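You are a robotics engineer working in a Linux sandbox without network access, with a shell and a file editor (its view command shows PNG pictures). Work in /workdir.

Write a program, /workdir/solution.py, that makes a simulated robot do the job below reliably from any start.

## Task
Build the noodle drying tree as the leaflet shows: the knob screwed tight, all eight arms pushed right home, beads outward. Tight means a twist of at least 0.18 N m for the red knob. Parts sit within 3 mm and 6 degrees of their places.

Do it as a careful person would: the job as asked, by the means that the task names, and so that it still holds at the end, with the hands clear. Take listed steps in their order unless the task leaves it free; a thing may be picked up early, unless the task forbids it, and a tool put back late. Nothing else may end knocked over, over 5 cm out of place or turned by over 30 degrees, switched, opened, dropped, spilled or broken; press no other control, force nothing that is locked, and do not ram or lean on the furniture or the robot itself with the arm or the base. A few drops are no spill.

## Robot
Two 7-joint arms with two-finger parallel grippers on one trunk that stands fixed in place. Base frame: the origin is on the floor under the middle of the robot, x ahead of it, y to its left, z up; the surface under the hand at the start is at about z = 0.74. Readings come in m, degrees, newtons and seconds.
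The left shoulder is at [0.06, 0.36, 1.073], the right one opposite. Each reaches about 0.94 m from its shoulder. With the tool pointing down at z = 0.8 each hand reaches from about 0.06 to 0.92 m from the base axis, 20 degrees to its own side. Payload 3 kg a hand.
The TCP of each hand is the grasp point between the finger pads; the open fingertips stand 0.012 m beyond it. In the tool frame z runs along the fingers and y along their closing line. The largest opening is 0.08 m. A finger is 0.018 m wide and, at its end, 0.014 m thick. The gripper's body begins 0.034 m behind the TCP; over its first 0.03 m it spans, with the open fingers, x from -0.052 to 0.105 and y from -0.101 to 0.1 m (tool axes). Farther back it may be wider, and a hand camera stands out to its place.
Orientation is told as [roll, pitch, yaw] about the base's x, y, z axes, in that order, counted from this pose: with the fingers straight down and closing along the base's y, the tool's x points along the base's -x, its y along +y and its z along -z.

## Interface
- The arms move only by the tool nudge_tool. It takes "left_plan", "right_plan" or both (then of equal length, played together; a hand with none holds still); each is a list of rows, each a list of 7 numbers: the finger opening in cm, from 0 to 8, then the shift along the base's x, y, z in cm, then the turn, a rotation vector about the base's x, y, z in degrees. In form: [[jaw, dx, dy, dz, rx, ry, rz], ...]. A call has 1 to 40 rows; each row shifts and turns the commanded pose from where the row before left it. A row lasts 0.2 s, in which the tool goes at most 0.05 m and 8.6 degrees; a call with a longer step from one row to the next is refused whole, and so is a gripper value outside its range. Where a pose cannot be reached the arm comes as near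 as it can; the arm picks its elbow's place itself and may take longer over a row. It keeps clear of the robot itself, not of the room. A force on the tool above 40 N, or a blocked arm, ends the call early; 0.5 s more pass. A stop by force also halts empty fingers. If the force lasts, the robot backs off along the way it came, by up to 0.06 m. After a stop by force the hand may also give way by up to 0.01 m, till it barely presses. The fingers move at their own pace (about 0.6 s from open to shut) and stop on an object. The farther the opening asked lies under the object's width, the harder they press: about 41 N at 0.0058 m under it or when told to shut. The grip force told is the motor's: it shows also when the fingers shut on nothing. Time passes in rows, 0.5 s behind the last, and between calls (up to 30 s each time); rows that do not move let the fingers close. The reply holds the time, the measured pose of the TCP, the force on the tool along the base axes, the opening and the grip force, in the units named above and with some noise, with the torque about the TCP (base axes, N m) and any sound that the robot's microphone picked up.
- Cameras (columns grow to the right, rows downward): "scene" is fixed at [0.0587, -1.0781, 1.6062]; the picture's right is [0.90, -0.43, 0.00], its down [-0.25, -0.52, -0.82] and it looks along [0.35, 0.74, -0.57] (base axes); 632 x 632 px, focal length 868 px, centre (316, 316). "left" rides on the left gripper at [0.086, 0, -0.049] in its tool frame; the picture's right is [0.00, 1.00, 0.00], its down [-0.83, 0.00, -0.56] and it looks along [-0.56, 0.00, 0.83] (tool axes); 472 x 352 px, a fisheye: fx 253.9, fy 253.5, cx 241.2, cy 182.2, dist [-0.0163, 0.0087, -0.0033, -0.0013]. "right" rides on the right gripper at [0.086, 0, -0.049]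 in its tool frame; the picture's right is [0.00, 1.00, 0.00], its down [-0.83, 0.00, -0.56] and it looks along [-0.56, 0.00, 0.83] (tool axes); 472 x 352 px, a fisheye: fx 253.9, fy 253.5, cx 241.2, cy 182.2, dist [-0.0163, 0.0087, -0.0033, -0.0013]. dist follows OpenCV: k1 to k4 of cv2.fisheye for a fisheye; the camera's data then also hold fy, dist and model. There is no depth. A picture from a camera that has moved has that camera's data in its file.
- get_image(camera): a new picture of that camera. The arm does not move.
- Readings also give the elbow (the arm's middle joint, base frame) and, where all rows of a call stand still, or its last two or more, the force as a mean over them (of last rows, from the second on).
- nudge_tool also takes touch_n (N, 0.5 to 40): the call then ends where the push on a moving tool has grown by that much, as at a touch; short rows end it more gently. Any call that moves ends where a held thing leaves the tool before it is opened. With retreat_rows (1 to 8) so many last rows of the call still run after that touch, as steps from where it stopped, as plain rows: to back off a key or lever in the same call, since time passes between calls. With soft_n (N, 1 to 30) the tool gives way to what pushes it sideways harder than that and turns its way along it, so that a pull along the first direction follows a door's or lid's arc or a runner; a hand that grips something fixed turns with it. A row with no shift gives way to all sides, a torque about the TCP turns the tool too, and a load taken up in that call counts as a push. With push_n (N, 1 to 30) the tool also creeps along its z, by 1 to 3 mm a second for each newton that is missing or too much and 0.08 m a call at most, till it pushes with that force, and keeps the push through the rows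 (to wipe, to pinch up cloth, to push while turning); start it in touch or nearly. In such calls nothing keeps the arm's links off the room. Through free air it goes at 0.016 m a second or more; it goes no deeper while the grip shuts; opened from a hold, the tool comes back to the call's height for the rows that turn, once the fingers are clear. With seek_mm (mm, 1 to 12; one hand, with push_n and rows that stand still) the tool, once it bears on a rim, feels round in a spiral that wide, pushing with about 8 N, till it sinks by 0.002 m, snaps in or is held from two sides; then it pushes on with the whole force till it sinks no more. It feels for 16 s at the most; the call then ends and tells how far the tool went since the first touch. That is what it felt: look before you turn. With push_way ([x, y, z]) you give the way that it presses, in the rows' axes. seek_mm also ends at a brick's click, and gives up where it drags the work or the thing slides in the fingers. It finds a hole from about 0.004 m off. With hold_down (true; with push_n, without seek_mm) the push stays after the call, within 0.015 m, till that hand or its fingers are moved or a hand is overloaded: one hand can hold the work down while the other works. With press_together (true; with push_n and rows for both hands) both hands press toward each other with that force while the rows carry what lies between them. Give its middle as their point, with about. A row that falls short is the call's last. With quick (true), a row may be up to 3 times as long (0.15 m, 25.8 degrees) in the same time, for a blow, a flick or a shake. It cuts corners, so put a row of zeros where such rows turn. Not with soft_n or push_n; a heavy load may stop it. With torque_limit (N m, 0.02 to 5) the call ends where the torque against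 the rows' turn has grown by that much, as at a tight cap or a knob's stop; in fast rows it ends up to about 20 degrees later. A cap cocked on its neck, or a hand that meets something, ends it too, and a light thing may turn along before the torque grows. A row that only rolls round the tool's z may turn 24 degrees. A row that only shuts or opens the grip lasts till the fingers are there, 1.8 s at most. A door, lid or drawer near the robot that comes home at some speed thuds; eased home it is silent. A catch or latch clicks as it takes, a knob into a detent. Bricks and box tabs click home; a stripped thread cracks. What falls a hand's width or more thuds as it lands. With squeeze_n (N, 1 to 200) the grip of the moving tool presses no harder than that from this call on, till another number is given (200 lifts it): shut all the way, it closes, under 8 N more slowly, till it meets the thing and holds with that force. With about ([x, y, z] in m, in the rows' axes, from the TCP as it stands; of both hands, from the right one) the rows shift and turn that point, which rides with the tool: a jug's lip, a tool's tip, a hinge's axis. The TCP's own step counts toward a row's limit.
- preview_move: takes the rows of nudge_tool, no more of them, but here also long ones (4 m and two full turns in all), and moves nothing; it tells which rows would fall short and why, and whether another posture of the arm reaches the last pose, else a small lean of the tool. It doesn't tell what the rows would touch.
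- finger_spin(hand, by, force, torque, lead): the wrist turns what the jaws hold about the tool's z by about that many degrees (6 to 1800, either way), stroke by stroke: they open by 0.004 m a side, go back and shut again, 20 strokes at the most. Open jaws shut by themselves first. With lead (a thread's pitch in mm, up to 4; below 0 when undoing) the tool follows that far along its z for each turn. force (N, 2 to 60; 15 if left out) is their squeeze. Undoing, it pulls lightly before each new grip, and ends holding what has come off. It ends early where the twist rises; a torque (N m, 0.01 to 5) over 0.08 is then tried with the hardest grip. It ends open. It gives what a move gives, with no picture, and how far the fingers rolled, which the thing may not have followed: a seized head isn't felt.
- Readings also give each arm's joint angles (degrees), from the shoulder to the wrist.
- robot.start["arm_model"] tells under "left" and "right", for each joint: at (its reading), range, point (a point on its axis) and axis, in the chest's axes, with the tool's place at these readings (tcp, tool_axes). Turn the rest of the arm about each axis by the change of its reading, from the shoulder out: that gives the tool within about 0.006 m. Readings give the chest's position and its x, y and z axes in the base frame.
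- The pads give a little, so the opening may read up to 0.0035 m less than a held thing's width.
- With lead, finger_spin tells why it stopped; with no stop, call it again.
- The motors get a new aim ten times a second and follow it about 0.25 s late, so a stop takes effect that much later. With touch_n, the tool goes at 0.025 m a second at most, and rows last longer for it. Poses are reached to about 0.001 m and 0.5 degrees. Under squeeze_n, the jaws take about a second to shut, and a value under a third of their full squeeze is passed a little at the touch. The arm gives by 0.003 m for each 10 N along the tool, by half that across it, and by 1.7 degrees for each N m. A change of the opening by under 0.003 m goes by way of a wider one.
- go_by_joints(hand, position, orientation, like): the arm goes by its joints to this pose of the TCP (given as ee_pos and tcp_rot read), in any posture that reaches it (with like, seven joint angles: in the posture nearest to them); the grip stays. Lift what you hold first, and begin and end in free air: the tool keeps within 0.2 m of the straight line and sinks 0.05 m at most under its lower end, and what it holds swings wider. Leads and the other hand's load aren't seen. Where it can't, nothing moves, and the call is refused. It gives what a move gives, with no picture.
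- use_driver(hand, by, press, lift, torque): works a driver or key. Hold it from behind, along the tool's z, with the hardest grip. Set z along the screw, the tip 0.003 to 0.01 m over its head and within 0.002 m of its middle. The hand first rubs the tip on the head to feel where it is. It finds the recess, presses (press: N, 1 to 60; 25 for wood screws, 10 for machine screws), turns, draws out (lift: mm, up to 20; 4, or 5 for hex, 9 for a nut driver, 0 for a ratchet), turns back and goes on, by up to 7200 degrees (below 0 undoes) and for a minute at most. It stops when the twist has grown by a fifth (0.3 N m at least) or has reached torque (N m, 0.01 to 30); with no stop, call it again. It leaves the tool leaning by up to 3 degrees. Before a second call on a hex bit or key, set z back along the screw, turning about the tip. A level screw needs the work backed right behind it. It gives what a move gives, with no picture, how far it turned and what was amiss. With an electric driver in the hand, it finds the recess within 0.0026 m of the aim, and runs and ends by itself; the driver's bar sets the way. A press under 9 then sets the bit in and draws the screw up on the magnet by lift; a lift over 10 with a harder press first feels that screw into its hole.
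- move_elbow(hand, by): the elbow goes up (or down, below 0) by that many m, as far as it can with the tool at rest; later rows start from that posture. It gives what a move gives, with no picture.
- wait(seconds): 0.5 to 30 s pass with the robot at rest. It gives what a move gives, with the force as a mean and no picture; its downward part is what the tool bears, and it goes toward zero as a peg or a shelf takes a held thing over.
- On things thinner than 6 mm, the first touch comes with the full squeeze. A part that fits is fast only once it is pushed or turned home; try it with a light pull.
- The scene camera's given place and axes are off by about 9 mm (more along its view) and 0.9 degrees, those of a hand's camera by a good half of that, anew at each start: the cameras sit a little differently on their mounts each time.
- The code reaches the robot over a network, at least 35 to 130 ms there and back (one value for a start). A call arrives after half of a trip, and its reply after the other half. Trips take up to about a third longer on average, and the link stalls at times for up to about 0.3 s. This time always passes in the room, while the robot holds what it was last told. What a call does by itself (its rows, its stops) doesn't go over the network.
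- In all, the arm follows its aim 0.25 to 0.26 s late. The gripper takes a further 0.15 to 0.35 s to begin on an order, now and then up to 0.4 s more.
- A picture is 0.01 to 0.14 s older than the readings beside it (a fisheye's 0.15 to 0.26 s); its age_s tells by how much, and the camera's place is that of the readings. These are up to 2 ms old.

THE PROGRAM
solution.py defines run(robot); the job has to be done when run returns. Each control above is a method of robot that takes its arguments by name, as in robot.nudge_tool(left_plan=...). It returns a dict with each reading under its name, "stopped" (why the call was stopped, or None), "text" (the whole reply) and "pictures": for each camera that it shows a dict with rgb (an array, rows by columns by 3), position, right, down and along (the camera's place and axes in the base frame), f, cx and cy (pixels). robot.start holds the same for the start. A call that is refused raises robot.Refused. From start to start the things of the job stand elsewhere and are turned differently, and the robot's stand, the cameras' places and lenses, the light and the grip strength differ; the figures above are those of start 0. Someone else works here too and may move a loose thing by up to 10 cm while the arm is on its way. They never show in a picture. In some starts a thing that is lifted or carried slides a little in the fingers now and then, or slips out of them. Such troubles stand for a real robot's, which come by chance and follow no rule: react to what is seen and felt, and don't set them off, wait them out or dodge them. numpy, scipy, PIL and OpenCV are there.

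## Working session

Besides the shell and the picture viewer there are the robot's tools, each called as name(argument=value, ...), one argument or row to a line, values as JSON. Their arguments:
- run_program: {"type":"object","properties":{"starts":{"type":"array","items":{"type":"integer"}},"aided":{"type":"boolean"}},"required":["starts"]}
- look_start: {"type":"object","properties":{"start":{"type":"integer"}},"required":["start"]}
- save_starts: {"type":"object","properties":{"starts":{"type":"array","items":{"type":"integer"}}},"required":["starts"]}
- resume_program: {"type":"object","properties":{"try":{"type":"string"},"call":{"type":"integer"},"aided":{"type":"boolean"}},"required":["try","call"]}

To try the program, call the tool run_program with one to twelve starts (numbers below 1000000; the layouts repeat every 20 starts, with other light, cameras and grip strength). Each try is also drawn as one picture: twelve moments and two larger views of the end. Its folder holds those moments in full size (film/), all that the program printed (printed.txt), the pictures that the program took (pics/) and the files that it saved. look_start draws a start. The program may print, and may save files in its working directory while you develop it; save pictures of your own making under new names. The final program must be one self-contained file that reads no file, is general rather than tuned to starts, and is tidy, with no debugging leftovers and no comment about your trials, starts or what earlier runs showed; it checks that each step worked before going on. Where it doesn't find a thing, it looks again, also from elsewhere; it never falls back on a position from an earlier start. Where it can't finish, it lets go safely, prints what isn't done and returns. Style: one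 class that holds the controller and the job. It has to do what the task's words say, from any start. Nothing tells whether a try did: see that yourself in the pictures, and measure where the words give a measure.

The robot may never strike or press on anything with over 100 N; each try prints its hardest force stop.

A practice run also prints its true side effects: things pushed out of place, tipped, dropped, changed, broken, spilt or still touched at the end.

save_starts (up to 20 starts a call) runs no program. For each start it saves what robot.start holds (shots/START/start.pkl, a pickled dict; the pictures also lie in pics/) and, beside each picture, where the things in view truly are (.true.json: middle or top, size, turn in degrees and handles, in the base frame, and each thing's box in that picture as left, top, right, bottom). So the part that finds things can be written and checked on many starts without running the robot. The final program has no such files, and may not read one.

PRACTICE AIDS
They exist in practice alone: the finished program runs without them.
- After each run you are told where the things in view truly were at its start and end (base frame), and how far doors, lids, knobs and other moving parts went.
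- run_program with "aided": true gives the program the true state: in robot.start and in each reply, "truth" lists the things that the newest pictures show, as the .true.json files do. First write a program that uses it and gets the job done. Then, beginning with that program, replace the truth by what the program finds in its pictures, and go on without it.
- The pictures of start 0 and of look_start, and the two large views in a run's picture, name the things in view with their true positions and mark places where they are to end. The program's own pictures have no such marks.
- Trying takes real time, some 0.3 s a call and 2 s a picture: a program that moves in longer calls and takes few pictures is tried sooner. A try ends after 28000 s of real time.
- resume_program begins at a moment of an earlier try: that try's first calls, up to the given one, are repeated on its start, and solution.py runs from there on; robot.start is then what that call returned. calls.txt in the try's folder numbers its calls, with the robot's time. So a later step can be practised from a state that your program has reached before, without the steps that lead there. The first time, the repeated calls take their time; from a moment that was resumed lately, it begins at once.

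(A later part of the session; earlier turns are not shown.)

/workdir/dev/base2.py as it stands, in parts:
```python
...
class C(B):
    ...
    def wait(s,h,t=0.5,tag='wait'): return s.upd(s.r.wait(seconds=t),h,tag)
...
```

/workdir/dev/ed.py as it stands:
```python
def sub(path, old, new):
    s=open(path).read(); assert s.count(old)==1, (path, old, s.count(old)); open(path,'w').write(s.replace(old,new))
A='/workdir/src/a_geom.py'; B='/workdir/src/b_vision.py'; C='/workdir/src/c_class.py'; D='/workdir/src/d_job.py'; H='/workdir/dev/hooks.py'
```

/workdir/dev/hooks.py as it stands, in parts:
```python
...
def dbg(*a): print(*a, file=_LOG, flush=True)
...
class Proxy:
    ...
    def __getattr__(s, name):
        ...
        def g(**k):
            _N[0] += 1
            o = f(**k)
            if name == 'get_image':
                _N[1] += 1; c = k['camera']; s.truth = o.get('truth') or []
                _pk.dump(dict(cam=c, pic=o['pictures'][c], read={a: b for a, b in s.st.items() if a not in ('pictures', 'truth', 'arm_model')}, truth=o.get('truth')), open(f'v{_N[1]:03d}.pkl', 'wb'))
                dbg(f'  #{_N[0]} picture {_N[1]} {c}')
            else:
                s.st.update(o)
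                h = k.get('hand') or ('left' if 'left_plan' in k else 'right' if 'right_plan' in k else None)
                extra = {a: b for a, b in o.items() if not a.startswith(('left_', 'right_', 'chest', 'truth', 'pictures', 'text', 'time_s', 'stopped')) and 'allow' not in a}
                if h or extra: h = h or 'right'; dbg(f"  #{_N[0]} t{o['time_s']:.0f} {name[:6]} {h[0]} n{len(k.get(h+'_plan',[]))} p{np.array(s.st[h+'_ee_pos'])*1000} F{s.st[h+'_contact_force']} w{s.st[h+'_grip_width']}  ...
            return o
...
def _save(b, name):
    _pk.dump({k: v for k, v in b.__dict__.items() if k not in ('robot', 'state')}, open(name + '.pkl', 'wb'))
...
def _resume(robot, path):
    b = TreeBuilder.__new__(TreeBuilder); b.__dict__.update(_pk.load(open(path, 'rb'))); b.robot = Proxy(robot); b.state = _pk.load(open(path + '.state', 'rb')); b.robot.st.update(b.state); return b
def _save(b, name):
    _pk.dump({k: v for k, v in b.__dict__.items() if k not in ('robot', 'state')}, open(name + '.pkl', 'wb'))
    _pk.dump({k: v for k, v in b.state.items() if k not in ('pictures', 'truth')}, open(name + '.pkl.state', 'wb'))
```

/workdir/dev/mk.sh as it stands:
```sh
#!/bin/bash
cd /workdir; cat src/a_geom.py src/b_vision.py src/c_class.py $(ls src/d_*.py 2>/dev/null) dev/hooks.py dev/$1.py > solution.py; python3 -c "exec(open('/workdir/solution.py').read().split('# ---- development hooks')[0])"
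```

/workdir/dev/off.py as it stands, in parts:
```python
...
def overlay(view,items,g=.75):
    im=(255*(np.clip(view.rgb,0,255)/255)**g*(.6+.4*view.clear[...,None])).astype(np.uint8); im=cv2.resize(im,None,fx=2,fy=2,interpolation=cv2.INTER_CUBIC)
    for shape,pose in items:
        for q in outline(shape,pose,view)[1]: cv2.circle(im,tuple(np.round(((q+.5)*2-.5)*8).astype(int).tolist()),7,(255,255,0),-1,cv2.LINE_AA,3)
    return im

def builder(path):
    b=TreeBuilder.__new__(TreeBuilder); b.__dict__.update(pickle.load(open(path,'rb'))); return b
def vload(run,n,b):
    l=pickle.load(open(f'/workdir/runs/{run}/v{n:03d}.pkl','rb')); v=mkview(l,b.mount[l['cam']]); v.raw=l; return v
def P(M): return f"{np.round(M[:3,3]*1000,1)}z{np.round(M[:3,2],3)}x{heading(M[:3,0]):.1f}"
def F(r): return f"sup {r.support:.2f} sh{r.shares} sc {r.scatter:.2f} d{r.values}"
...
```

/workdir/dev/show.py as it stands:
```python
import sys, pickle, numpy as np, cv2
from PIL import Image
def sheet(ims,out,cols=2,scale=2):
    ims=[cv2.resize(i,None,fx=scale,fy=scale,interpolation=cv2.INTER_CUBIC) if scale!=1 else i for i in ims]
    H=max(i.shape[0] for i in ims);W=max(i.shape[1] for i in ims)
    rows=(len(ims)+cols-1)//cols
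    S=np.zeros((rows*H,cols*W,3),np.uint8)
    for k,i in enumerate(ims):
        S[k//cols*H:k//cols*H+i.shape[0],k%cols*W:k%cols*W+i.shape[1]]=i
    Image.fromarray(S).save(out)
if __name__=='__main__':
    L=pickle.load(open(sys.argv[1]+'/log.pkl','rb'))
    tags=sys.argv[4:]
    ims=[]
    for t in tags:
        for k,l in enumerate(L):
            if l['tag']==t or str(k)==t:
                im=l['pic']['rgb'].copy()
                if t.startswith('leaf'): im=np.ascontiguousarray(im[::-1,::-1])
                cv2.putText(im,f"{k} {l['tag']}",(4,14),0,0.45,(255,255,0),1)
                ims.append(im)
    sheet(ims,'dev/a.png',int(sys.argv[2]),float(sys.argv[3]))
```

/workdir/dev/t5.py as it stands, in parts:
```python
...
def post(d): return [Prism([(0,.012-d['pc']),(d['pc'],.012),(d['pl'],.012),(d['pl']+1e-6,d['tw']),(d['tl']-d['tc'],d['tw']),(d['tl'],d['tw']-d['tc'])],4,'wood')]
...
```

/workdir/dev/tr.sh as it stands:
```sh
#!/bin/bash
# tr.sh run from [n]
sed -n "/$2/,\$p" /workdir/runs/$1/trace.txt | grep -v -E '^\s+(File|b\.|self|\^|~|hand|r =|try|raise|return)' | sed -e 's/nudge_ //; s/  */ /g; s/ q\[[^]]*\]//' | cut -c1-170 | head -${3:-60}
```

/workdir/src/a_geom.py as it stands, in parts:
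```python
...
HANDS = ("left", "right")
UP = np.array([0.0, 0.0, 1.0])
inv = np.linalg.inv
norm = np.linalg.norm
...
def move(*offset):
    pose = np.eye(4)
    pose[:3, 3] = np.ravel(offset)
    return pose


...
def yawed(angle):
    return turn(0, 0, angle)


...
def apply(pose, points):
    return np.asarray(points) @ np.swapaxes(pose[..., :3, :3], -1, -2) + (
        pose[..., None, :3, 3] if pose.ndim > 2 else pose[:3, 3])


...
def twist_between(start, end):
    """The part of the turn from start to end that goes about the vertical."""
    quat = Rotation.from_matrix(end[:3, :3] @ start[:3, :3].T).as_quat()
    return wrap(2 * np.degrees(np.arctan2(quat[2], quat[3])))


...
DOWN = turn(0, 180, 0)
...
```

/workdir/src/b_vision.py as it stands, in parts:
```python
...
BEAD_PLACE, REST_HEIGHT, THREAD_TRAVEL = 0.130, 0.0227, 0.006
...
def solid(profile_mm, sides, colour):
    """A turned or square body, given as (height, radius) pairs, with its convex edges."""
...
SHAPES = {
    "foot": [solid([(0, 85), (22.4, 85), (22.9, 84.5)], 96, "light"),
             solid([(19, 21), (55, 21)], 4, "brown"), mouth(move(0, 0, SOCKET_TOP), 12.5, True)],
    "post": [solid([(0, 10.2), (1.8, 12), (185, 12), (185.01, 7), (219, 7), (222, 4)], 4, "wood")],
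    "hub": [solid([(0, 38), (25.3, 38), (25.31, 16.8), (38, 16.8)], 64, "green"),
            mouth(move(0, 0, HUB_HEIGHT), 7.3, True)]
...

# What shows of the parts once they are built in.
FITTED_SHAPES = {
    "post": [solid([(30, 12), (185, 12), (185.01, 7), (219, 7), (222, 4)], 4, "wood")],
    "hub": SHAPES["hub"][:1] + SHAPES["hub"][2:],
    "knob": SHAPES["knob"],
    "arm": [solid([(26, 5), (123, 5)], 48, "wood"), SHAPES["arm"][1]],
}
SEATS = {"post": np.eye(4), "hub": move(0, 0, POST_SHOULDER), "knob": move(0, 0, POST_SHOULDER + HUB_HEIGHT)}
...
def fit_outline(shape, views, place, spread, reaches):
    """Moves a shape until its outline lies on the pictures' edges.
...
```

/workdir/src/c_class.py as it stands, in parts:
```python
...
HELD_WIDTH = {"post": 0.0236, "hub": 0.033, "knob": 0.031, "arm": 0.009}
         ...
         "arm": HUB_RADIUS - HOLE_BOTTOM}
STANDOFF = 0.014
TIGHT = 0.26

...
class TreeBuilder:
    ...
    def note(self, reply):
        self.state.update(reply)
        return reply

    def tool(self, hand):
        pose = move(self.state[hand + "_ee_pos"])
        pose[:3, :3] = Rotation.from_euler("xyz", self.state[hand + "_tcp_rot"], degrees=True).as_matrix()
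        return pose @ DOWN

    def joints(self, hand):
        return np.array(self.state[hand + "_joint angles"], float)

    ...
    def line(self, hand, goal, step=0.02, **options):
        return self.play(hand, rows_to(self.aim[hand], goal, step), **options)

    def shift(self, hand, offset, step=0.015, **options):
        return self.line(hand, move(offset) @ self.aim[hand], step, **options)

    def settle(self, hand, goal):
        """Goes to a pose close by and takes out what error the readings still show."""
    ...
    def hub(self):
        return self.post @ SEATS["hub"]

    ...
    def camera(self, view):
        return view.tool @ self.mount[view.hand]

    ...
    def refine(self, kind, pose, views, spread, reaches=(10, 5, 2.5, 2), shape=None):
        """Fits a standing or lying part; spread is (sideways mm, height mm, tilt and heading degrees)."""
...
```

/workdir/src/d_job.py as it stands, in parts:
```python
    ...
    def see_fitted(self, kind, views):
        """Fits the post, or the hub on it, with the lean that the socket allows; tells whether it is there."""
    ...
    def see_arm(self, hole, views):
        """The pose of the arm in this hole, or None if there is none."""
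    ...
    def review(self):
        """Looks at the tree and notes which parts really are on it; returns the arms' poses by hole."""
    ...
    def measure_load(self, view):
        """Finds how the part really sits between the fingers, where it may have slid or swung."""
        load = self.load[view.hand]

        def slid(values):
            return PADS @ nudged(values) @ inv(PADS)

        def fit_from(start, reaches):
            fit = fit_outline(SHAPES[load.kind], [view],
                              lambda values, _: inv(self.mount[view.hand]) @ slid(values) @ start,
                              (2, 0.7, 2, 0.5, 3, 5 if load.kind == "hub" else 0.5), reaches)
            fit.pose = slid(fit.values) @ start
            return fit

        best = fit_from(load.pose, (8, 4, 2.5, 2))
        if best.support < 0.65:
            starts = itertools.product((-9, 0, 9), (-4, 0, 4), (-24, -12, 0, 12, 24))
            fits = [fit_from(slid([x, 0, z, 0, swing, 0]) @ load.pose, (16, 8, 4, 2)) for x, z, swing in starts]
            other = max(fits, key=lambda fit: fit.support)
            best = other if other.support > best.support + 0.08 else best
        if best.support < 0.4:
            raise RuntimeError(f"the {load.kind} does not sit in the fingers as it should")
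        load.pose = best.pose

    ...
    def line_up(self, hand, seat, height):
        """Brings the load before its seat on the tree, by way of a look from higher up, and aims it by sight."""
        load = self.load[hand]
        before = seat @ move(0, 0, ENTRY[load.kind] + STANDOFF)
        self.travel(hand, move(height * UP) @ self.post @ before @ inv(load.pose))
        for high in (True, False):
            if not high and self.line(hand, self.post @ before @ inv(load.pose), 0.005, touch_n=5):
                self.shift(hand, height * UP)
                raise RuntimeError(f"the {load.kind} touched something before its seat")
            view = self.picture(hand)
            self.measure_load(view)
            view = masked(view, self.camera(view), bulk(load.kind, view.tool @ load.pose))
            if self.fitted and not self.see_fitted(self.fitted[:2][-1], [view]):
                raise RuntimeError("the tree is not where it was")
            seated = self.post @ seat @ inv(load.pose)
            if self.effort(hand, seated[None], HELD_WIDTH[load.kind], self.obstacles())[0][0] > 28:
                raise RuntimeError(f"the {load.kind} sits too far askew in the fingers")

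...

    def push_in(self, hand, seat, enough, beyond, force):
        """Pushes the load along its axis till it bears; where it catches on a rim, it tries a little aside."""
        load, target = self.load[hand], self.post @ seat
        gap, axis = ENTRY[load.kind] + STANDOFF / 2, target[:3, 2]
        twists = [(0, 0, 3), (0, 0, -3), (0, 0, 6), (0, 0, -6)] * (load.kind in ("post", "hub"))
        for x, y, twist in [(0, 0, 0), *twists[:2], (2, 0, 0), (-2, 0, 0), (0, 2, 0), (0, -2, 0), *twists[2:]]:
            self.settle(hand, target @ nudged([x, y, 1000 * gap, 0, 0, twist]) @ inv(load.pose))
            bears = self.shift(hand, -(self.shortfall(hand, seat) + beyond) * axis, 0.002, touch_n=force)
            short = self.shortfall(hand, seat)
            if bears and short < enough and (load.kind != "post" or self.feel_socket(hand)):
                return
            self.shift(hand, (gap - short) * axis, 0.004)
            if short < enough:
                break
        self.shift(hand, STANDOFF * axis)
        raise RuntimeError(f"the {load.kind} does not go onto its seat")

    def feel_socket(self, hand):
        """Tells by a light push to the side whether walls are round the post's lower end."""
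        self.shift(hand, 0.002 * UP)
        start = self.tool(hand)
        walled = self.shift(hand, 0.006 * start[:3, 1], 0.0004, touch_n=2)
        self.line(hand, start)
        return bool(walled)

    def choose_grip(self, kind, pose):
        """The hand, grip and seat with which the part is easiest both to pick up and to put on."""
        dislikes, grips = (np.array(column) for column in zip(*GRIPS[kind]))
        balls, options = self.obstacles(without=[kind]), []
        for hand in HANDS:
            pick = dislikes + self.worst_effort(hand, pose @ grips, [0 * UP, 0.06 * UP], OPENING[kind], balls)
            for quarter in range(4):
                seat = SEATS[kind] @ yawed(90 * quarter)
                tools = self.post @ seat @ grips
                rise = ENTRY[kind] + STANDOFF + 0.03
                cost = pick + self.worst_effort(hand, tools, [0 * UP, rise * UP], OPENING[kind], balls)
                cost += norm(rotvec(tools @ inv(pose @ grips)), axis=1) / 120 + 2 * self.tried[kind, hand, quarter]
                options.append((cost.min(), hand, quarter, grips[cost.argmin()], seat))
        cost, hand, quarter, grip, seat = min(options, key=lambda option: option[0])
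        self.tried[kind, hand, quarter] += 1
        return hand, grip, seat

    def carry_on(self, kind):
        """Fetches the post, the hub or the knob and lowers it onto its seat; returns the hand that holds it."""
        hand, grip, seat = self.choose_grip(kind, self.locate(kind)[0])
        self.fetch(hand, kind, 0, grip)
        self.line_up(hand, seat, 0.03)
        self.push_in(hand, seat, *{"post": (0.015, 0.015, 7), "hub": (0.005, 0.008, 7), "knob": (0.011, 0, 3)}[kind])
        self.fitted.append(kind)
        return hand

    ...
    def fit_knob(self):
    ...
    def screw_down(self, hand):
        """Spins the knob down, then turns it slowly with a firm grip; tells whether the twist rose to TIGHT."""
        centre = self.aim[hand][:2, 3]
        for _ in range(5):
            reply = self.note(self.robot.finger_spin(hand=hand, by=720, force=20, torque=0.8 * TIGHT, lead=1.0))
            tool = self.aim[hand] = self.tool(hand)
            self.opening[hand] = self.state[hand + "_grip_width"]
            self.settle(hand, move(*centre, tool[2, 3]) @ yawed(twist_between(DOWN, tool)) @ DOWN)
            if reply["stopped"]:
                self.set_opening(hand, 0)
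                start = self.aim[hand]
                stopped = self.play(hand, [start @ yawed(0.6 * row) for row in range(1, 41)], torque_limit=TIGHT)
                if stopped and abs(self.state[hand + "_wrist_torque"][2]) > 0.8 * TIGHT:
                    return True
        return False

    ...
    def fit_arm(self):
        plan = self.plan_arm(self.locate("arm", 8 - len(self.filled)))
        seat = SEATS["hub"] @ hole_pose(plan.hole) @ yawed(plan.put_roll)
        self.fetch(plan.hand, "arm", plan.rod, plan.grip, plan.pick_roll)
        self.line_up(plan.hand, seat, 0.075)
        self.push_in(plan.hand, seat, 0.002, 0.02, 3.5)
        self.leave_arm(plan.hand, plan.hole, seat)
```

View /workdir/dev/a.png

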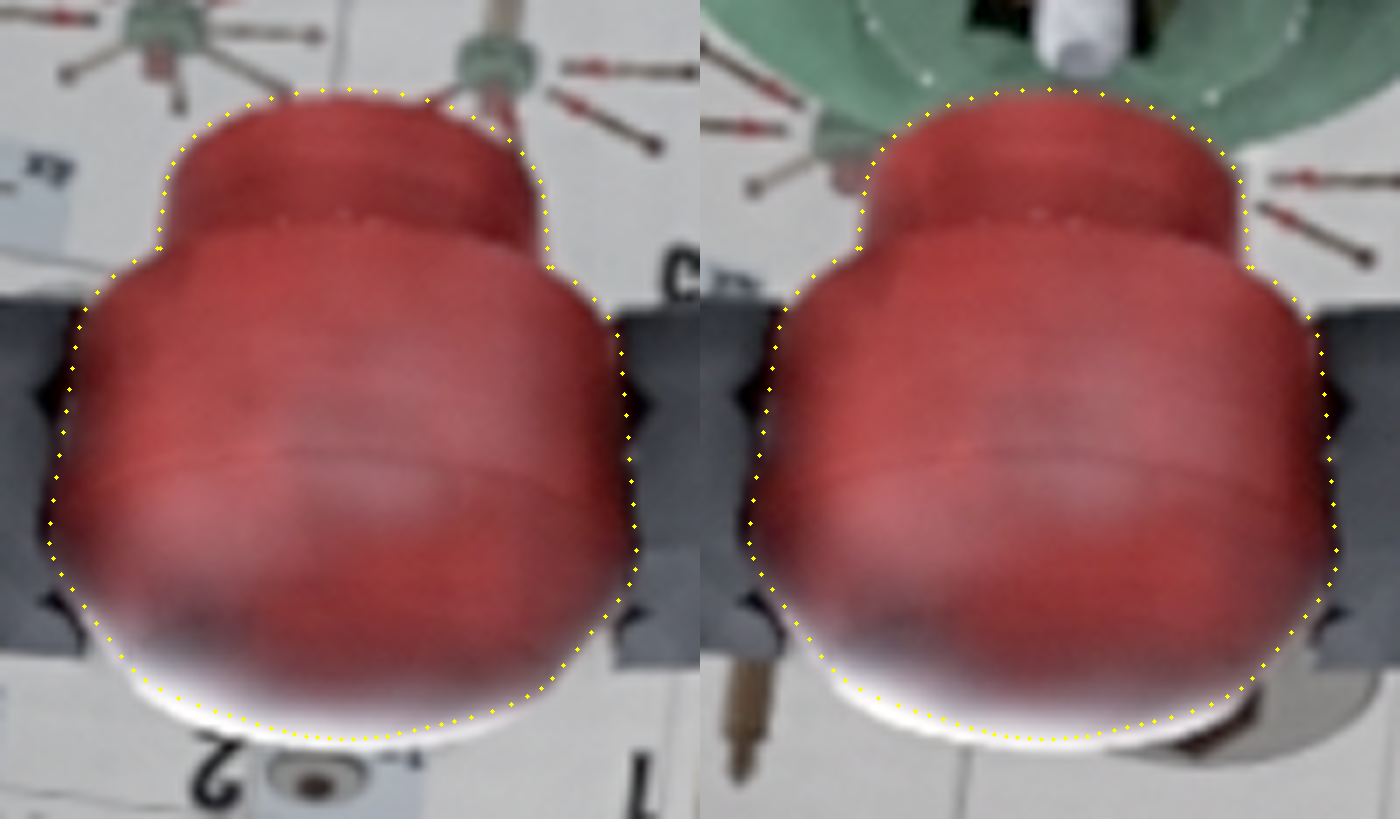

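```bash
cd /workdir; python3 - <<'E'
exec(open('/workdir/dev/ed.py').read())
sub(B,'''# What shows of the parts once they are built in.
''','''# What shows well of the parts in the hand, and once they are built in.
HELD_SHAPES = dict(SHAPES, knob=[solid([(0.2, 11.8), (10, 11.8), (10.01, 12.6), (12.3, 15.8), (16, 15.8)], 48, "red")])
''')
sub(C,'''STANDOFF = 0.014
''','''# How far a part is expected to sit off its grip: mm along and degrees about the tool's axes.
PLAY = {"post": (2, 0.5, 2, 0.3, 3, 0.3), "hub": (0.5, 0.3, 2, 0.2, 1, 5), "knob": (0.1, 0.1, 3, 0.1, 0.1, 0.1),
        "arm": (2, 0.5, 2, 0.5, 3, 0.5)}
STANDOFF = 0.014
''')
sub(D,'''            fit = fit_outline(SHAPES[load.kind], [view],
                              lambda values, _: inv(self.mount[view.hand]) @ slid(values) @ start,
                              (2, 0.7, 2, 0.5, 3, 5 if load.kind == "hub" else 0.5), reaches)
''','''            fit = fit_outline(HELD_SHAPES[load.kind], [view],
                              lambda values, _: inv(self.mount[view.hand]) @ slid(values) @ start,
                              PLAY[load.kind], reaches)
''')
sub(D,'''        if best.support < 0.65:''','''        if best.support < 0.5:''')
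sub(D,'''            if self.fitted and not self.see_fitted(self.fitted[:2][-1], [view]):
                raise RuntimeError("the tree is not where it was")
''','''            known = self.post
            if self.fitted and not self.see_fitted(self.fitted[:2][-1], [view]):
                raise RuntimeError("the tree is not where it was")
            if load.kind != "arm":
                self.post = known
''')
E
cat > dev/r3.py <<'E'
def run(robot):
    b=_resume(robot,'/workdir/runs/017_start0/hub.pkl')
    try:
        h=b.carry_on('knob')
        def weigh():
            b.note(b.robot.wait(seconds=1.5)); return b.state[h+'_mean force']
        def tr():
            o=b.robot.get_image(camera=h); return [(t['name'],t['centre'],t['yaw'],t['tilt']) for t in o['truth'] if t['name'] in('red knob','square post')]
        print('placed',weigh(),b.tool(h)[:3,3]*1000,tr())
        for ang in (0,30,30,60):
            s=b.aim[h]
            if ang: b.line(h,s@yawed(ang))
            print(ang,'down',weigh(),b.tool(h)[:3,3]*1000,b.state[h+'_wrist_torque'],b.joints(h)[6])
            b.shift(h,.005*UP,.002); print('  up',weigh(),b.tool(h)[:3,3]*1000,tr())
            print('  ',b.shift(h,-.008*UP,.001,touch_n=3))
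    except Exception as e: dbg(_tb.format_exc()); print('FAILED',e)
E
dev/mk.sh r3; grep -n -E '^ *(138|139|140)\b' runs/017_start0/calls.txt | cut -c1-120
```

```text
138:138 251.4 s wait
139:139 251.5 s get_image
140:140 256.8 s nudge_tool
```

resume_program(
  try="017_start0",
  call=139,
  aided=true,
)

```text
start 0: the program ran to its end; ended at 318 s after 42 calls; force stops 0; side effects: noodle knob is still touched; picture: runs/018_start0/film.png
truly, at the start (base frame, m): marble foot middle [0.531, -0.043, 0.767], turned 174.0 degrees; square post middle [0.568, 0.242, 0.752], turned 84.0 degrees; green hub middle [0.52, -0.394, 0.759], turned 91.0 degrees; drying arm middle [0.359, 0.17, 0.763], turned -111.0 degrees; drying arm middle [0.344, 0.133, 0.763], turned -111.0 degrees; drying arm middle [0.331, 0.097, 0.763], turned -111.0 degrees; drying arm middle [0.317, 0.062, 0.763], turned -111.0 degrees; drying arm middle [0.32, -0.229, 0.763], turned -64.0 degrees; drying arm middle [0.338, -0.265, 0.763], turned -64.0 degrees; drying arm middle [0.354, -0.299, 0.763], turned -64.0 degrees; drying arm middle [0.37, -0.331, 0.763], turned -64.0 degrees; red knob middle [0.644, -0.41, 0.757], turned -47.0 degrees; notched rest middle [0.343, 0.114, 0.751], turned -111.0 degrees; notched rest middle [0.351, -0.278, 0.751], turned -64.0 degrees; leaflet middle [0.827, -0.114, 0.873], turned -91.0 degrees
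truly, at the end (base frame, m): marble foot middle [0.531, -0.043, 0.767], turned 174.0 degrees; square post middle [0.531, -0.043, 0.881], turned -97.0 degrees; green hub middle [0.532, -0.043, 0.969], turned 84.0 degrees; drying arm middle [0.359, 0.17, 0.763], turned -111.0 degrees; drying arm middle [0.344, 0.133, 0.763], turned -111.0 degrees; drying arm middle [0.331, 0.097, 0.763], turned -111.0 degrees; drying arm middle [0.317, 0.062, 0.763], turned -111.0 degrees; drying arm middle [0.32, -0.229, 0.763], turned -64.0 degrees; drying arm middle [0.338, -0.265, 0.763], turned -64.0 degrees; drying arm middle [0.354, -0.299, 0.763], turned -64.0 degrees; drying arm middle [0.37, -0.331, 0.763], turned -64.0 degrees; red knob middle [0.532, -0.043, 1.011], turned -171.0 degrees; leaflet middle [0.827, -0.114, 0.873], turned -91.0 degrees; notched rest middle [0.343, 0.114, 0.751], turned -111.0 degrees; notched rest middle [0.351, -0.278, 0.751], turned -64.0 degrees
placed [-0.08, 0.21, 0.17] [ 532.   -43.9 1016.1] [('square post', [0.531, -0.044, 0.881], -96.0, 0), ('red knob', [0.531, -0.044, 1.011], -52.0, 0)]
0 down [-0.21, -0.01, -0.14] [ 532.   -43.9 1016.1] [-0.01, 0.03, 0.0] 23.9
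  up [-0.02, 0.09, -1.72] [ 531.6  -43.3 1019.7] [('square post', [0.531, -0.043, 0.885], -96.0, 0), ('red knob', [0.531, -0.044, 1.015], -52.0, 0)]
   stopped in row 9 (right hand): the force on the tool changed by as much as was asked; the commanded pose now lies on the row's line, as far along as the tool got
30 down [-0.03, 0.07, -0.04] [ 531.7  -43.3 1015.9] [0.04, -0.01, 0.01] 53.8
  up [0.15, -0.04, -1.79] [ 531.6  -43.5 1020.2] [('square post', [0.531, -0.043, 0.885], -97.0, 0), ('red knob', [0.531, -0.043, 1.015], -81.0, 0)]
   stopped in row 9 (right hand): the force on the tool changed by as much as was asked; the commanded pose now lies on the row's line, as far along as the tool got
30 down [-0.26, -0.12, 0.19] [ 532.1  -43.5 1015.7] [-0.01, 0.07, 0.04] 83.2
  up [-0.38, -0.43, -2.29] [ 531.1  -43.5 1020.4] [('square post', [0.531, -0.043, 0.885], -97.0, 0), ('red knob', [0.53, -0.043, 1.015], -111.0, 0)]
   stopped in row 10 (right hand): the force on the tool changed by as much as was asked; the commanded pose now lies on the row's line, as far along as the tool got
60 down [0.26, 0.15, 0.2] [ 531.7  -43.3 1015.7] [-0.01, -0.03, 0.01] 118.5
  up [-0.19, 0.0, -1.71] [ 531.9  -44.1 1020.3] [('square post', [0.531, -0.043, 0.885], -97.0, 0), ('red knob', [0.532, -0.043, 1.015], -171.0, 0)]
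   stopped in row 8 (right hand): the force on the tool changed by as much as was asked; the commanded pose now lies on the row's line, as far along as the tool got
```

```bash
cd /workdir; python3 - <<'E'
exec(open('/workdir/dev/ed.py').read())
sub(D,'''    def push_in(self, hand, seat, enough, beyond, force):''','''    def push_in(self, hand, seat, enough, beyond, force, check=lambda: True):''')
sub(D,'''            if bears and short < enough and (load.kind != "post" or self.feel_socket(hand)):
                return
            self.shift(hand, (gap - short) * axis, 0.004)
            if short < enough:
                break
''','''            if bears and short < enough and check():
                return
            self.shift(hand, (gap - short) * axis, 0.004)
            if not bears:
                break
''')
sub(D,'''    def choose_grip(self''','''    def weigh(self, hand):
        return -self.note(self.robot.wait(seconds=1.5))[hand + "_mean force"][2]

    def feel_thread(self, hand, own_weight):
        """Tells by a light pull whether the knob has caught the thread, for then the post comes along."""
        self.shift(hand, 0.0045 * UP, 0.002)
        caught = self.weigh(hand) > own_weight + 0.8
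        self.shift(hand, -0.006 * UP, 0.001, touch_n=4)
        return caught

    def choose_grip(self''')
sub(D,'''        self.push_in(hand, seat, *{"post": (0.015, 0.015, 7), "hub": (0.005, 0.008, 7), "knob": (0.011, 0, 3)}[kind])
''','''        if kind == "post":
            self.push_in(hand, seat, 0.015, 0.015, 7, lambda: self.feel_socket(hand))
        elif kind == "hub":
            self.push_in(hand, seat, 0.005, 0.008, 7)
        else:
            self.push_in(hand, seat, 0.012, 0.002, 3, functools.partial(self.feel_thread, hand, self.weigh(hand)))
''')
sub(D,'''            self.opening[hand] = self.state[hand + "_grip_width"]
            self.settle''','''            self.opening[hand] = self.state[hand + "_grip_width"]
            if self.opening[hand] < HELD_WIDTH["knob"] - 0.005:
                break
            self.settle''')
E
cat > dev/r3.py <<'E'
def run(robot):
    b=_resume(robot,'/workdir/runs/017_start0/hub.pkl'); _save(b,'stock')
    try:
        b.fit_knob()
        while len(b.filled)<8: b.fit_arm()
        b.review()
    except Exception as e: dbg(_tb.format_exc()); print('FAILED',e)
E
dev/mk.sh r3
```

```text
(no output)
```

resume_program(
  try="017_start0",
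  call=139,
  aided=true,
)

```text
start 0: the program ran to its end; ended at 502 s after 47 calls; force stops 0; side effects: none; picture: runs/019_start0/film.png
truly, at the start (base frame, m): marble foot middle [0.531, -0.043, 0.767], turned 174.0 degrees; square post middle [0.568, 0.242, 0.752], turned 84.0 degrees; green hub middle [0.52, -0.394, 0.759], turned 91.0 degrees; drying arm middle [0.359, 0.17, 0.763], turned -111.0 degrees; drying arm middle [0.344, 0.133, 0.763], turned -111.0 degrees; drying arm middle [0.331, 0.097, 0.763], turned -111.0 degrees; drying arm middle [0.317, 0.062, 0.763], turned -111.0 degrees; drying arm middle [0.32, -0.229, 0.763], turned -64.0 degrees; drying arm middle [0.338, -0.265, 0.763], turned -64.0 degrees; drying arm middle [0.354, -0.299, 0.763], turned -64.0 degrees; drying arm middle [0.37, -0.331, 0.763], turned -64.0 degrees; red knob middle [0.644, -0.41, 0.757], turned -47.0 degrees; notched rest middle [0.343, 0.114, 0.751], turned -111.0 degrees; notched rest middle [0.351, -0.278, 0.751], turned -64.0 degrees; leaflet middle [0.827, -0.114, 0.873], turned -91.0 degrees
truly, at the end (base frame, m): marble foot middle [0.531, -0.043, 0.767], turned 174.0 degrees; square post middle [0.531, -0.043, 0.88], turned -97.0 degrees; green hub middle [0.531, -0.043, 0.969], turned 83.0 degrees; drying arm middle [0.359, 0.17, 0.763], turned -111.0 degrees; drying arm middle [0.344, 0.133, 0.763], turned -111.0 degrees; drying arm middle [0.331, 0.097, 0.763], turned -111.0 degrees; drying arm middle [0.317, 0.062, 0.763], turned -111.0 degrees; drying arm middle [0.32, -0.229, 0.763], turned -64.0 degrees; drying arm middle [0.338, -0.265, 0.763], turned -64.0 degrees; drying arm middle [0.354, -0.299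, 0.763], turned -64.0 degrees; drying arm middle [0.37, -0.331, 0.763], turned -64.0 degrees; red knob middle [0.531, -0.043, 1.005], turned -75.0 degrees; leaflet middle [0.827, -0.114, 0.873], turned -91.0 degrees; notched rest middle [0.343, 0.114, 0.751], turned -111.0 degrees
FAILED the knob is not tight on its seat
```

```bash
cd /workdir; dev/tr.sh 019_start0 'shortfall' 40 | cut -c1-200; grep -E 'finger|torque_limit' runs/019_start0/trace.txt | sed 's/.*w0/w0/' | cut -c1-330
cat > dev/rv.py <<'E'
exec(open('/workdir/dev/off.py').read())
# usage: rv.py run state nums... : tree overlays
run=sys.argv[1]; b=builder(f'runs/{run}/{sys.argv[2]}.pkl'); ims=[]
vs=[vload(run,int(n),b) for n in sys.argv[3:]]
print(b.see_fitted('hub',vs),P(b.hub()))
fit=b.refine("knob", b.post@SEATS['knob'] @ move(0, 0, THREAD_TRAVEL / 2), vs, (0.7, 4, 2, 1)); print(F(fit),P(fit.pose))
arms={h:b.see_arm(h,vs) for h in range(8)}
for v in vs:
    c=inv(b.camera(v)); items=[(FITTED_SHAPES['hub'],c@b.hub()),(FITTED_SHAPES['knob'],c@fit.pose)]+[(FITTED_SHAPES['arm'],c@p) for p in arms.values() if p is not None]
    ims.append(overlay(v,items))
sheet(ims,'dev/a.png',2,.8)
E
python3 dev/rv.py 019_start0 stock 4 5
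```

```text
shortfall 15.2 (0.0s)
 #19 t281 r n10 p[ 530.3 -43.3 1016.3] F[0.0, -0.6, 0.7] w0.0308 {'touch_n': 3} stopped in row 7 (right hand): the force on the tool changed by as much as was asked; the 
shortfall 5.8 (0.0s)
 #20 t282 r n4 p[ 530. -43.6 1019.9] F[0.3, 0.0, -2.0] w0.0308 
 #22 t287 r n8 p[ 530.2 -43.4 1016.3] F[0.3, 0.3, 0.2] w0.0308 {'touch_n': 4} stopped in row 8 (right hand): the force on the tool changed by as much as was asked; the co
 #23 t339 finger r n0 p[ 531.7 -42.7 1014. ] F[-0.1, 0.0, 0.9] w0.048 {'by': 720, 'force': 20, 'torque': 0.20800000000000002, 'lead': 1.0} {'fingers rolled': 720.0, 'stro
 #24 t340 r n2 p[ 529. -43.9 1014.5] F[-0.8, 0.2, -0.1] w0.048 {'touch_n': 6} 
 #25 t341 r n2 p[ 530.6 -43.4 1014.3] F[0.1, -0.7, -0.3] w0.048 
 #26 t394 finger r n0 p[ 529.6 -42.6 1011.4] F[-0.5, 0.1, -1.0] w0.0478 {'by': 720, 'force': 20, 'torque': 0.20800000000000002, 'lead': 1.0} {'fingers rolled': 720.0, 'st
 #27 t395 r n2 p[ 530.1 -43.6 1011.4] F[-0.1, -0.2, -0.2] w0.0478 {'touch_n': 6} 
 #28 t448 finger r n0 p[ 530.9 -43.1 1010.2] F[-0.2, 1.4, -0.8] w0.0478 {'by': 720, 'force': 20, 'torque': 0.20800000000000002, 'lead': 1.0} {'fingers rolled': 720.0, 'st
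 #29 t449 r n2 p[ 530. -42.5 1010. ] F[1.0, -0.6, 0.5] w0.0478 {'touch_n': 6} 
 #30 t450 r n2 p[ 530.5 -44.1 1008.9] F[0.9, 0.1, 0.8] w0.0478 
 #31 t451 r n2 p[ 530. -42.7 1010. ] F[-0.4, 0.3, 0.4] w0.0478 
 #32 t465 finger r n0 p[ 530.4 -42.7 1009.9] F[0.3, 0.0, 0.3] w0.0478 {'by': 720, 'force': 20, 'torque': 0.20800000000000002, 'lead': 1.0} the twist at the wrist rose to 
 #33 t466 r n2 p[ 530.1 -43.6 1009.9] F[-0.2, 0.8, -0.8] w0.0478 {'touch_n': 6} 
 #34 t468 r n4 p[ 530.2 -43.5 1010. ] F[-0.9, 1.2, 0.6] w0.0307 
 #35 t470 r n40 p[ 530.2 -43.3 1010. ] F[-0.5, 0.6, 0.5] w0.0307 {'torque_limit': 0.26} stopped in row 7 (right hand): the torque grew by the amount asked; the commanded 
 #36 t482 finger r n0 p[ 530.4 -43.1 1009.9] F[-0.6, -0.5, 0.3] w0.0484 {'by': 720, 'force': 20, 'torque': 0.20800000000000002, 'lead': 1.0} the twist at the wrist rose t
 #37 t483 r n2 p[ 530.4 -43.1 1009.9] F[0.3, 0.0, -0.1] w0.0484 {'touch_n': 6} 
 #38 t485 r n4 p[ 530.2 -43.8 1010. ] F[0.2, 0.5, 0.2] w0.0308 
 #39 t487 r n40 p[ 530.4 -43.3 1010. ] F[0.3, 0.6, 0.4] w0.0308 {'torque_limit': 0.26} stopped in row 7 (right hand): the torque grew by the amount asked; the commanded p
screw_down False [0.0, -0.01, 0.1] (0.1s)
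 #40 t489 r n4 p[ 530.4 -43.3 1010. ] F[0.0, 0.1, 0.2] w0.0556 
 #41 t491 r n7 p[ 530.2 -43.4 1060. ] F[0.4, -0.3, -0.3] w0.0556 
 #42 t492 r n4 p[ 509. -37. 1102.6] F[0.2, 0.1, 0.6] w0.0797 
 #44 picture 4 right
 #45 t500 r n32 p[ 551.3 -34. 1102.5] F[-0.3, 0.8, 0.2] w0.0797 
 #47 picture 5 right
refine foot sup 0.61 sh[0.65 0.65 0.01] sc 0.69 d[-0.38 -0.17 0. 0. 0. -0.23] [530.4 -43.3 739.8]z[0. 0. 1.]x-6.0 (0.1s)
see_foot True (0.1s)
see_fitted hub True sup 0.79 sh[0.79 nan nan] sc 0.42 d[-0. 0. -0.06 0.01 -0.03 -0.01] hub [530.2 -43.3 949.6]z[-0. -0. 1.]x-3.8 (0.1s)
refine knob sup 0.89 sh[0.89] sc 0.25 d[ 0.12 0.13 -3.44 -0.08 0.4 0. ] [530.1 -43.2 987.2]z[0. 0. 1.]x-3.8 (0.0s)
see_knob -0.0004399694397879683 (0.0s)
review ['post', 'hub', 'knob'] False set() (0.8s)
!! fit_knob RuntimeError('the knob is not tight on its seat')
Traceback (most recent call last):
RuntimeError: the knob is not tight on its seat

w0.048 q[ 20   7  14 119  -2  54  24] {'by': 720, 'force': 20, 'torque': 0.20800000000000002, 'lead': 1.0}  {'fingers rolled': 720.0, 'strokes': 5}
w0.0478 q[ 19   7  15 119  -2  54  24] {'by': 720, 'force': 20, 'torque': 0.20800000000000002, 'lead': 1.0}  {'fingers rolled': 720.0, 'strokes': 5}
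w0.0478 q[ 19   8  15 119  -2  54  24] {'by': 720, 'force': 20, 'torque': 0.20800000000000002, 'lead': 1.0}  {'fingers rolled': 720.0, 'strokes': 5}
w0.0478 q[ 20   7  14 119  -2  54  48] {'by': 720, 'force': 20, 'torque': 0.20800000000000002, 'lead': 1.0} the twist at the wrist rose to the torque asked for {'fingers rolled': 12.0, 'strokes': 2}
w0.0307 q[ 21   7  14 119  -2  54  50] {'torque_limit': 0.26} stopped in row 7 (right hand): the torque grew by the amount asked; the commanded pose is now the measured one 
w0.0484 q[ 21   7  13 119  -2  54  56] {'by': 720, 'force': 20, 'torque': 0.20800000000000002, 'lead': 1.0} the twist at the wrist rose to the torque asked for {'fingers rolled': 2.0, 'strokes': 2}
w0.0308 q[ 21   7  13 119  -2  54  59] {'torque_limit': 0.26} stopped in row 7 (right hand): the torque grew by the amount asked; the commanded pose is now the measured one 
True [530.2 -43.3 949.6]z[-0. -0.  1.]x-3.8
sup 0.89 sh[0.89] sc 0.26 d[ 0.13  0.13 -3.44 -0.09  0.38 -0.  ] [530.1 -43.2 987.2]z[0. 0. 1.]x-3.8
```

View /workdir/dev/a.png

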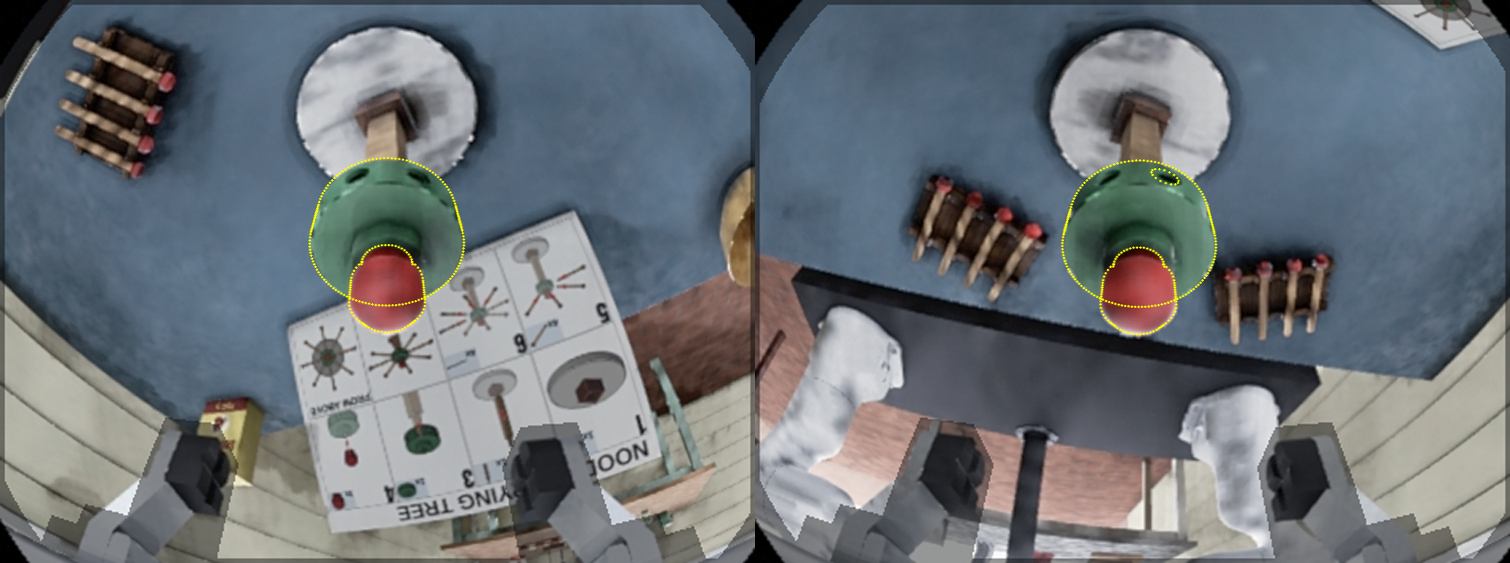

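```bash
cd /workdir; python3 - <<'E'
exec(open('/workdir/dev/ed.py').read())
sub(D,'''                if stopped and abs(self.state[hand + "_wrist_torque"][2]) > 0.8 * TIGHT:
''','''                if "torque" in (stopped or ""):
''')
sub(D,'''            self.settle(hand, move(*centre, tool[2, 3]) @ yawed(twist_between(DOWN, tool)) @ DOWN)
''','''            self.line(hand, move(*centre, tool[2, 3]) @ yawed(twist_between(DOWN, tool)) @ DOWN)
''')
sub(H,"o['stopped'] or ''","(o['stopped'] or '').split('; the comm')[0].replace('the force on the tool changed by as much as was asked','touch').replace('stopped in ','')")
sub(H,"""                dbg(f'  #{_N[0]} picture {_N[1]} {c}')""","""                near = ''
                if s.truth and s.st[c + '_grip_width'] < 0.04:
                    T = move(s.st[c + '_ee_pos']); T[:3, :3] = Rotation.from_euler('xyz', s.st[c + '_tcp_rot'], degrees=True).as_matrix(); T = T @ DOWN
                    t = min(s.truth, key=lambda t: norm(np.array(t['centre']) - T[:3, 3])); near = f"{t['name']} in tool {apply(inv(T), t['centre'])*1000} tilt {t['tilt']}"
                dbg(f'  #{_N[0]} picture {_N[1]} {c}', near)""")
E
cat > dev/r3.py <<'E'
def run(robot):
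    b=_resume(robot,'/workdir/runs/017_start0/hub.pkl'); _save(b,'stock')
    b.state.update(robot.start); b.robot.st.update(robot.start); b.aim={h:b.tool(h) for h in HANDS}; b.fitted.append('knob'); b.tight=True; b.loose['knob']=[]
    try:
        while len(b.filled)<8: b.fit_arm()
        b.review()
    except Exception as e: dbg(_tb.format_exc()); print('FAILED',e)
E
dev/mk.sh r3; tail -3 runs/019_start0/calls.txt
```

```text
184 500.4 s nudge_tool
185 501.5 s wait
186 501.6 s get_image
```

resume_program(
  try="019_start0",
  call=184,
  aided=true,
)

```text
start 0: the program ran to its end; ended at 766 s after 129 calls; force stops 0; side effects: noodle arm0 is still touched; picture: runs/020_start0/film.png
truly, at the start (base frame, m): marble foot middle [0.531, -0.043, 0.767], turned 174.0 degrees; square post middle [0.568, 0.242, 0.752], turned 84.0 degrees; green hub middle [0.52, -0.394, 0.759], turned 91.0 degrees; drying arm middle [0.359, 0.17, 0.763], turned -111.0 degrees; drying arm middle [0.344, 0.133, 0.763], turned -111.0 degrees; drying arm middle [0.331, 0.097, 0.763], turned -111.0 degrees; drying arm middle [0.317, 0.062, 0.763], turned -111.0 degrees; drying arm middle [0.32, -0.229, 0.763], turned -64.0 degrees; drying arm middle [0.338, -0.265, 0.763], turned -64.0 degrees; drying arm middle [0.354, -0.299, 0.763], turned -64.0 degrees; drying arm middle [0.37, -0.331, 0.763], turned -64.0 degrees; red knob middle [0.644, -0.41, 0.757], turned -47.0 degrees; notched rest middle [0.343, 0.114, 0.751], turned -111.0 degrees; notched rest middle [0.351, -0.278, 0.751], turned -64.0 degrees; leaflet middle [0.827, -0.114, 0.873], turned -91.0 degrees
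truly, at the end (base frame, m): marble foot middle [0.531, -0.043, 0.767], turned 174.0 degrees; square post middle [0.533, -0.041, 0.881], turned -96.0 degrees; green hub middle [0.535, -0.04, 0.969], turned 84.0 degrees; drying arm middle [0.44, -0.128, 0.964], turned 132.0 degrees; drying arm middle [0.344, 0.133, 0.763], turned -111.0 degrees; drying arm middle [0.331, 0.097, 0.763], turned -111.0 degrees; drying arm middle [0.592, -0.105, 0.96], turned -138.0 degrees; drying arm middle [0.618, -0.047, 0.959], turned -95.0 degrees; drying arm middle [0.541, 0.044, 0.959], turned -4.0 degrees; drying arm middle [0.371, -0.332, 0.763], turned -64.0 degrees; red knob middle [0.536, -0.039, 1.005], turned -74.0 degrees; notched rest middle [0.351, -0.279, 0.751], turned -64.0 degrees; notched rest middle [0.343, 0.114, 0.751], turned -111.0 degrees; leaflet middle [0.827, -0.114, 0.873], turned -91.0 degrees
FAILED the arm does not go onto its seat
```

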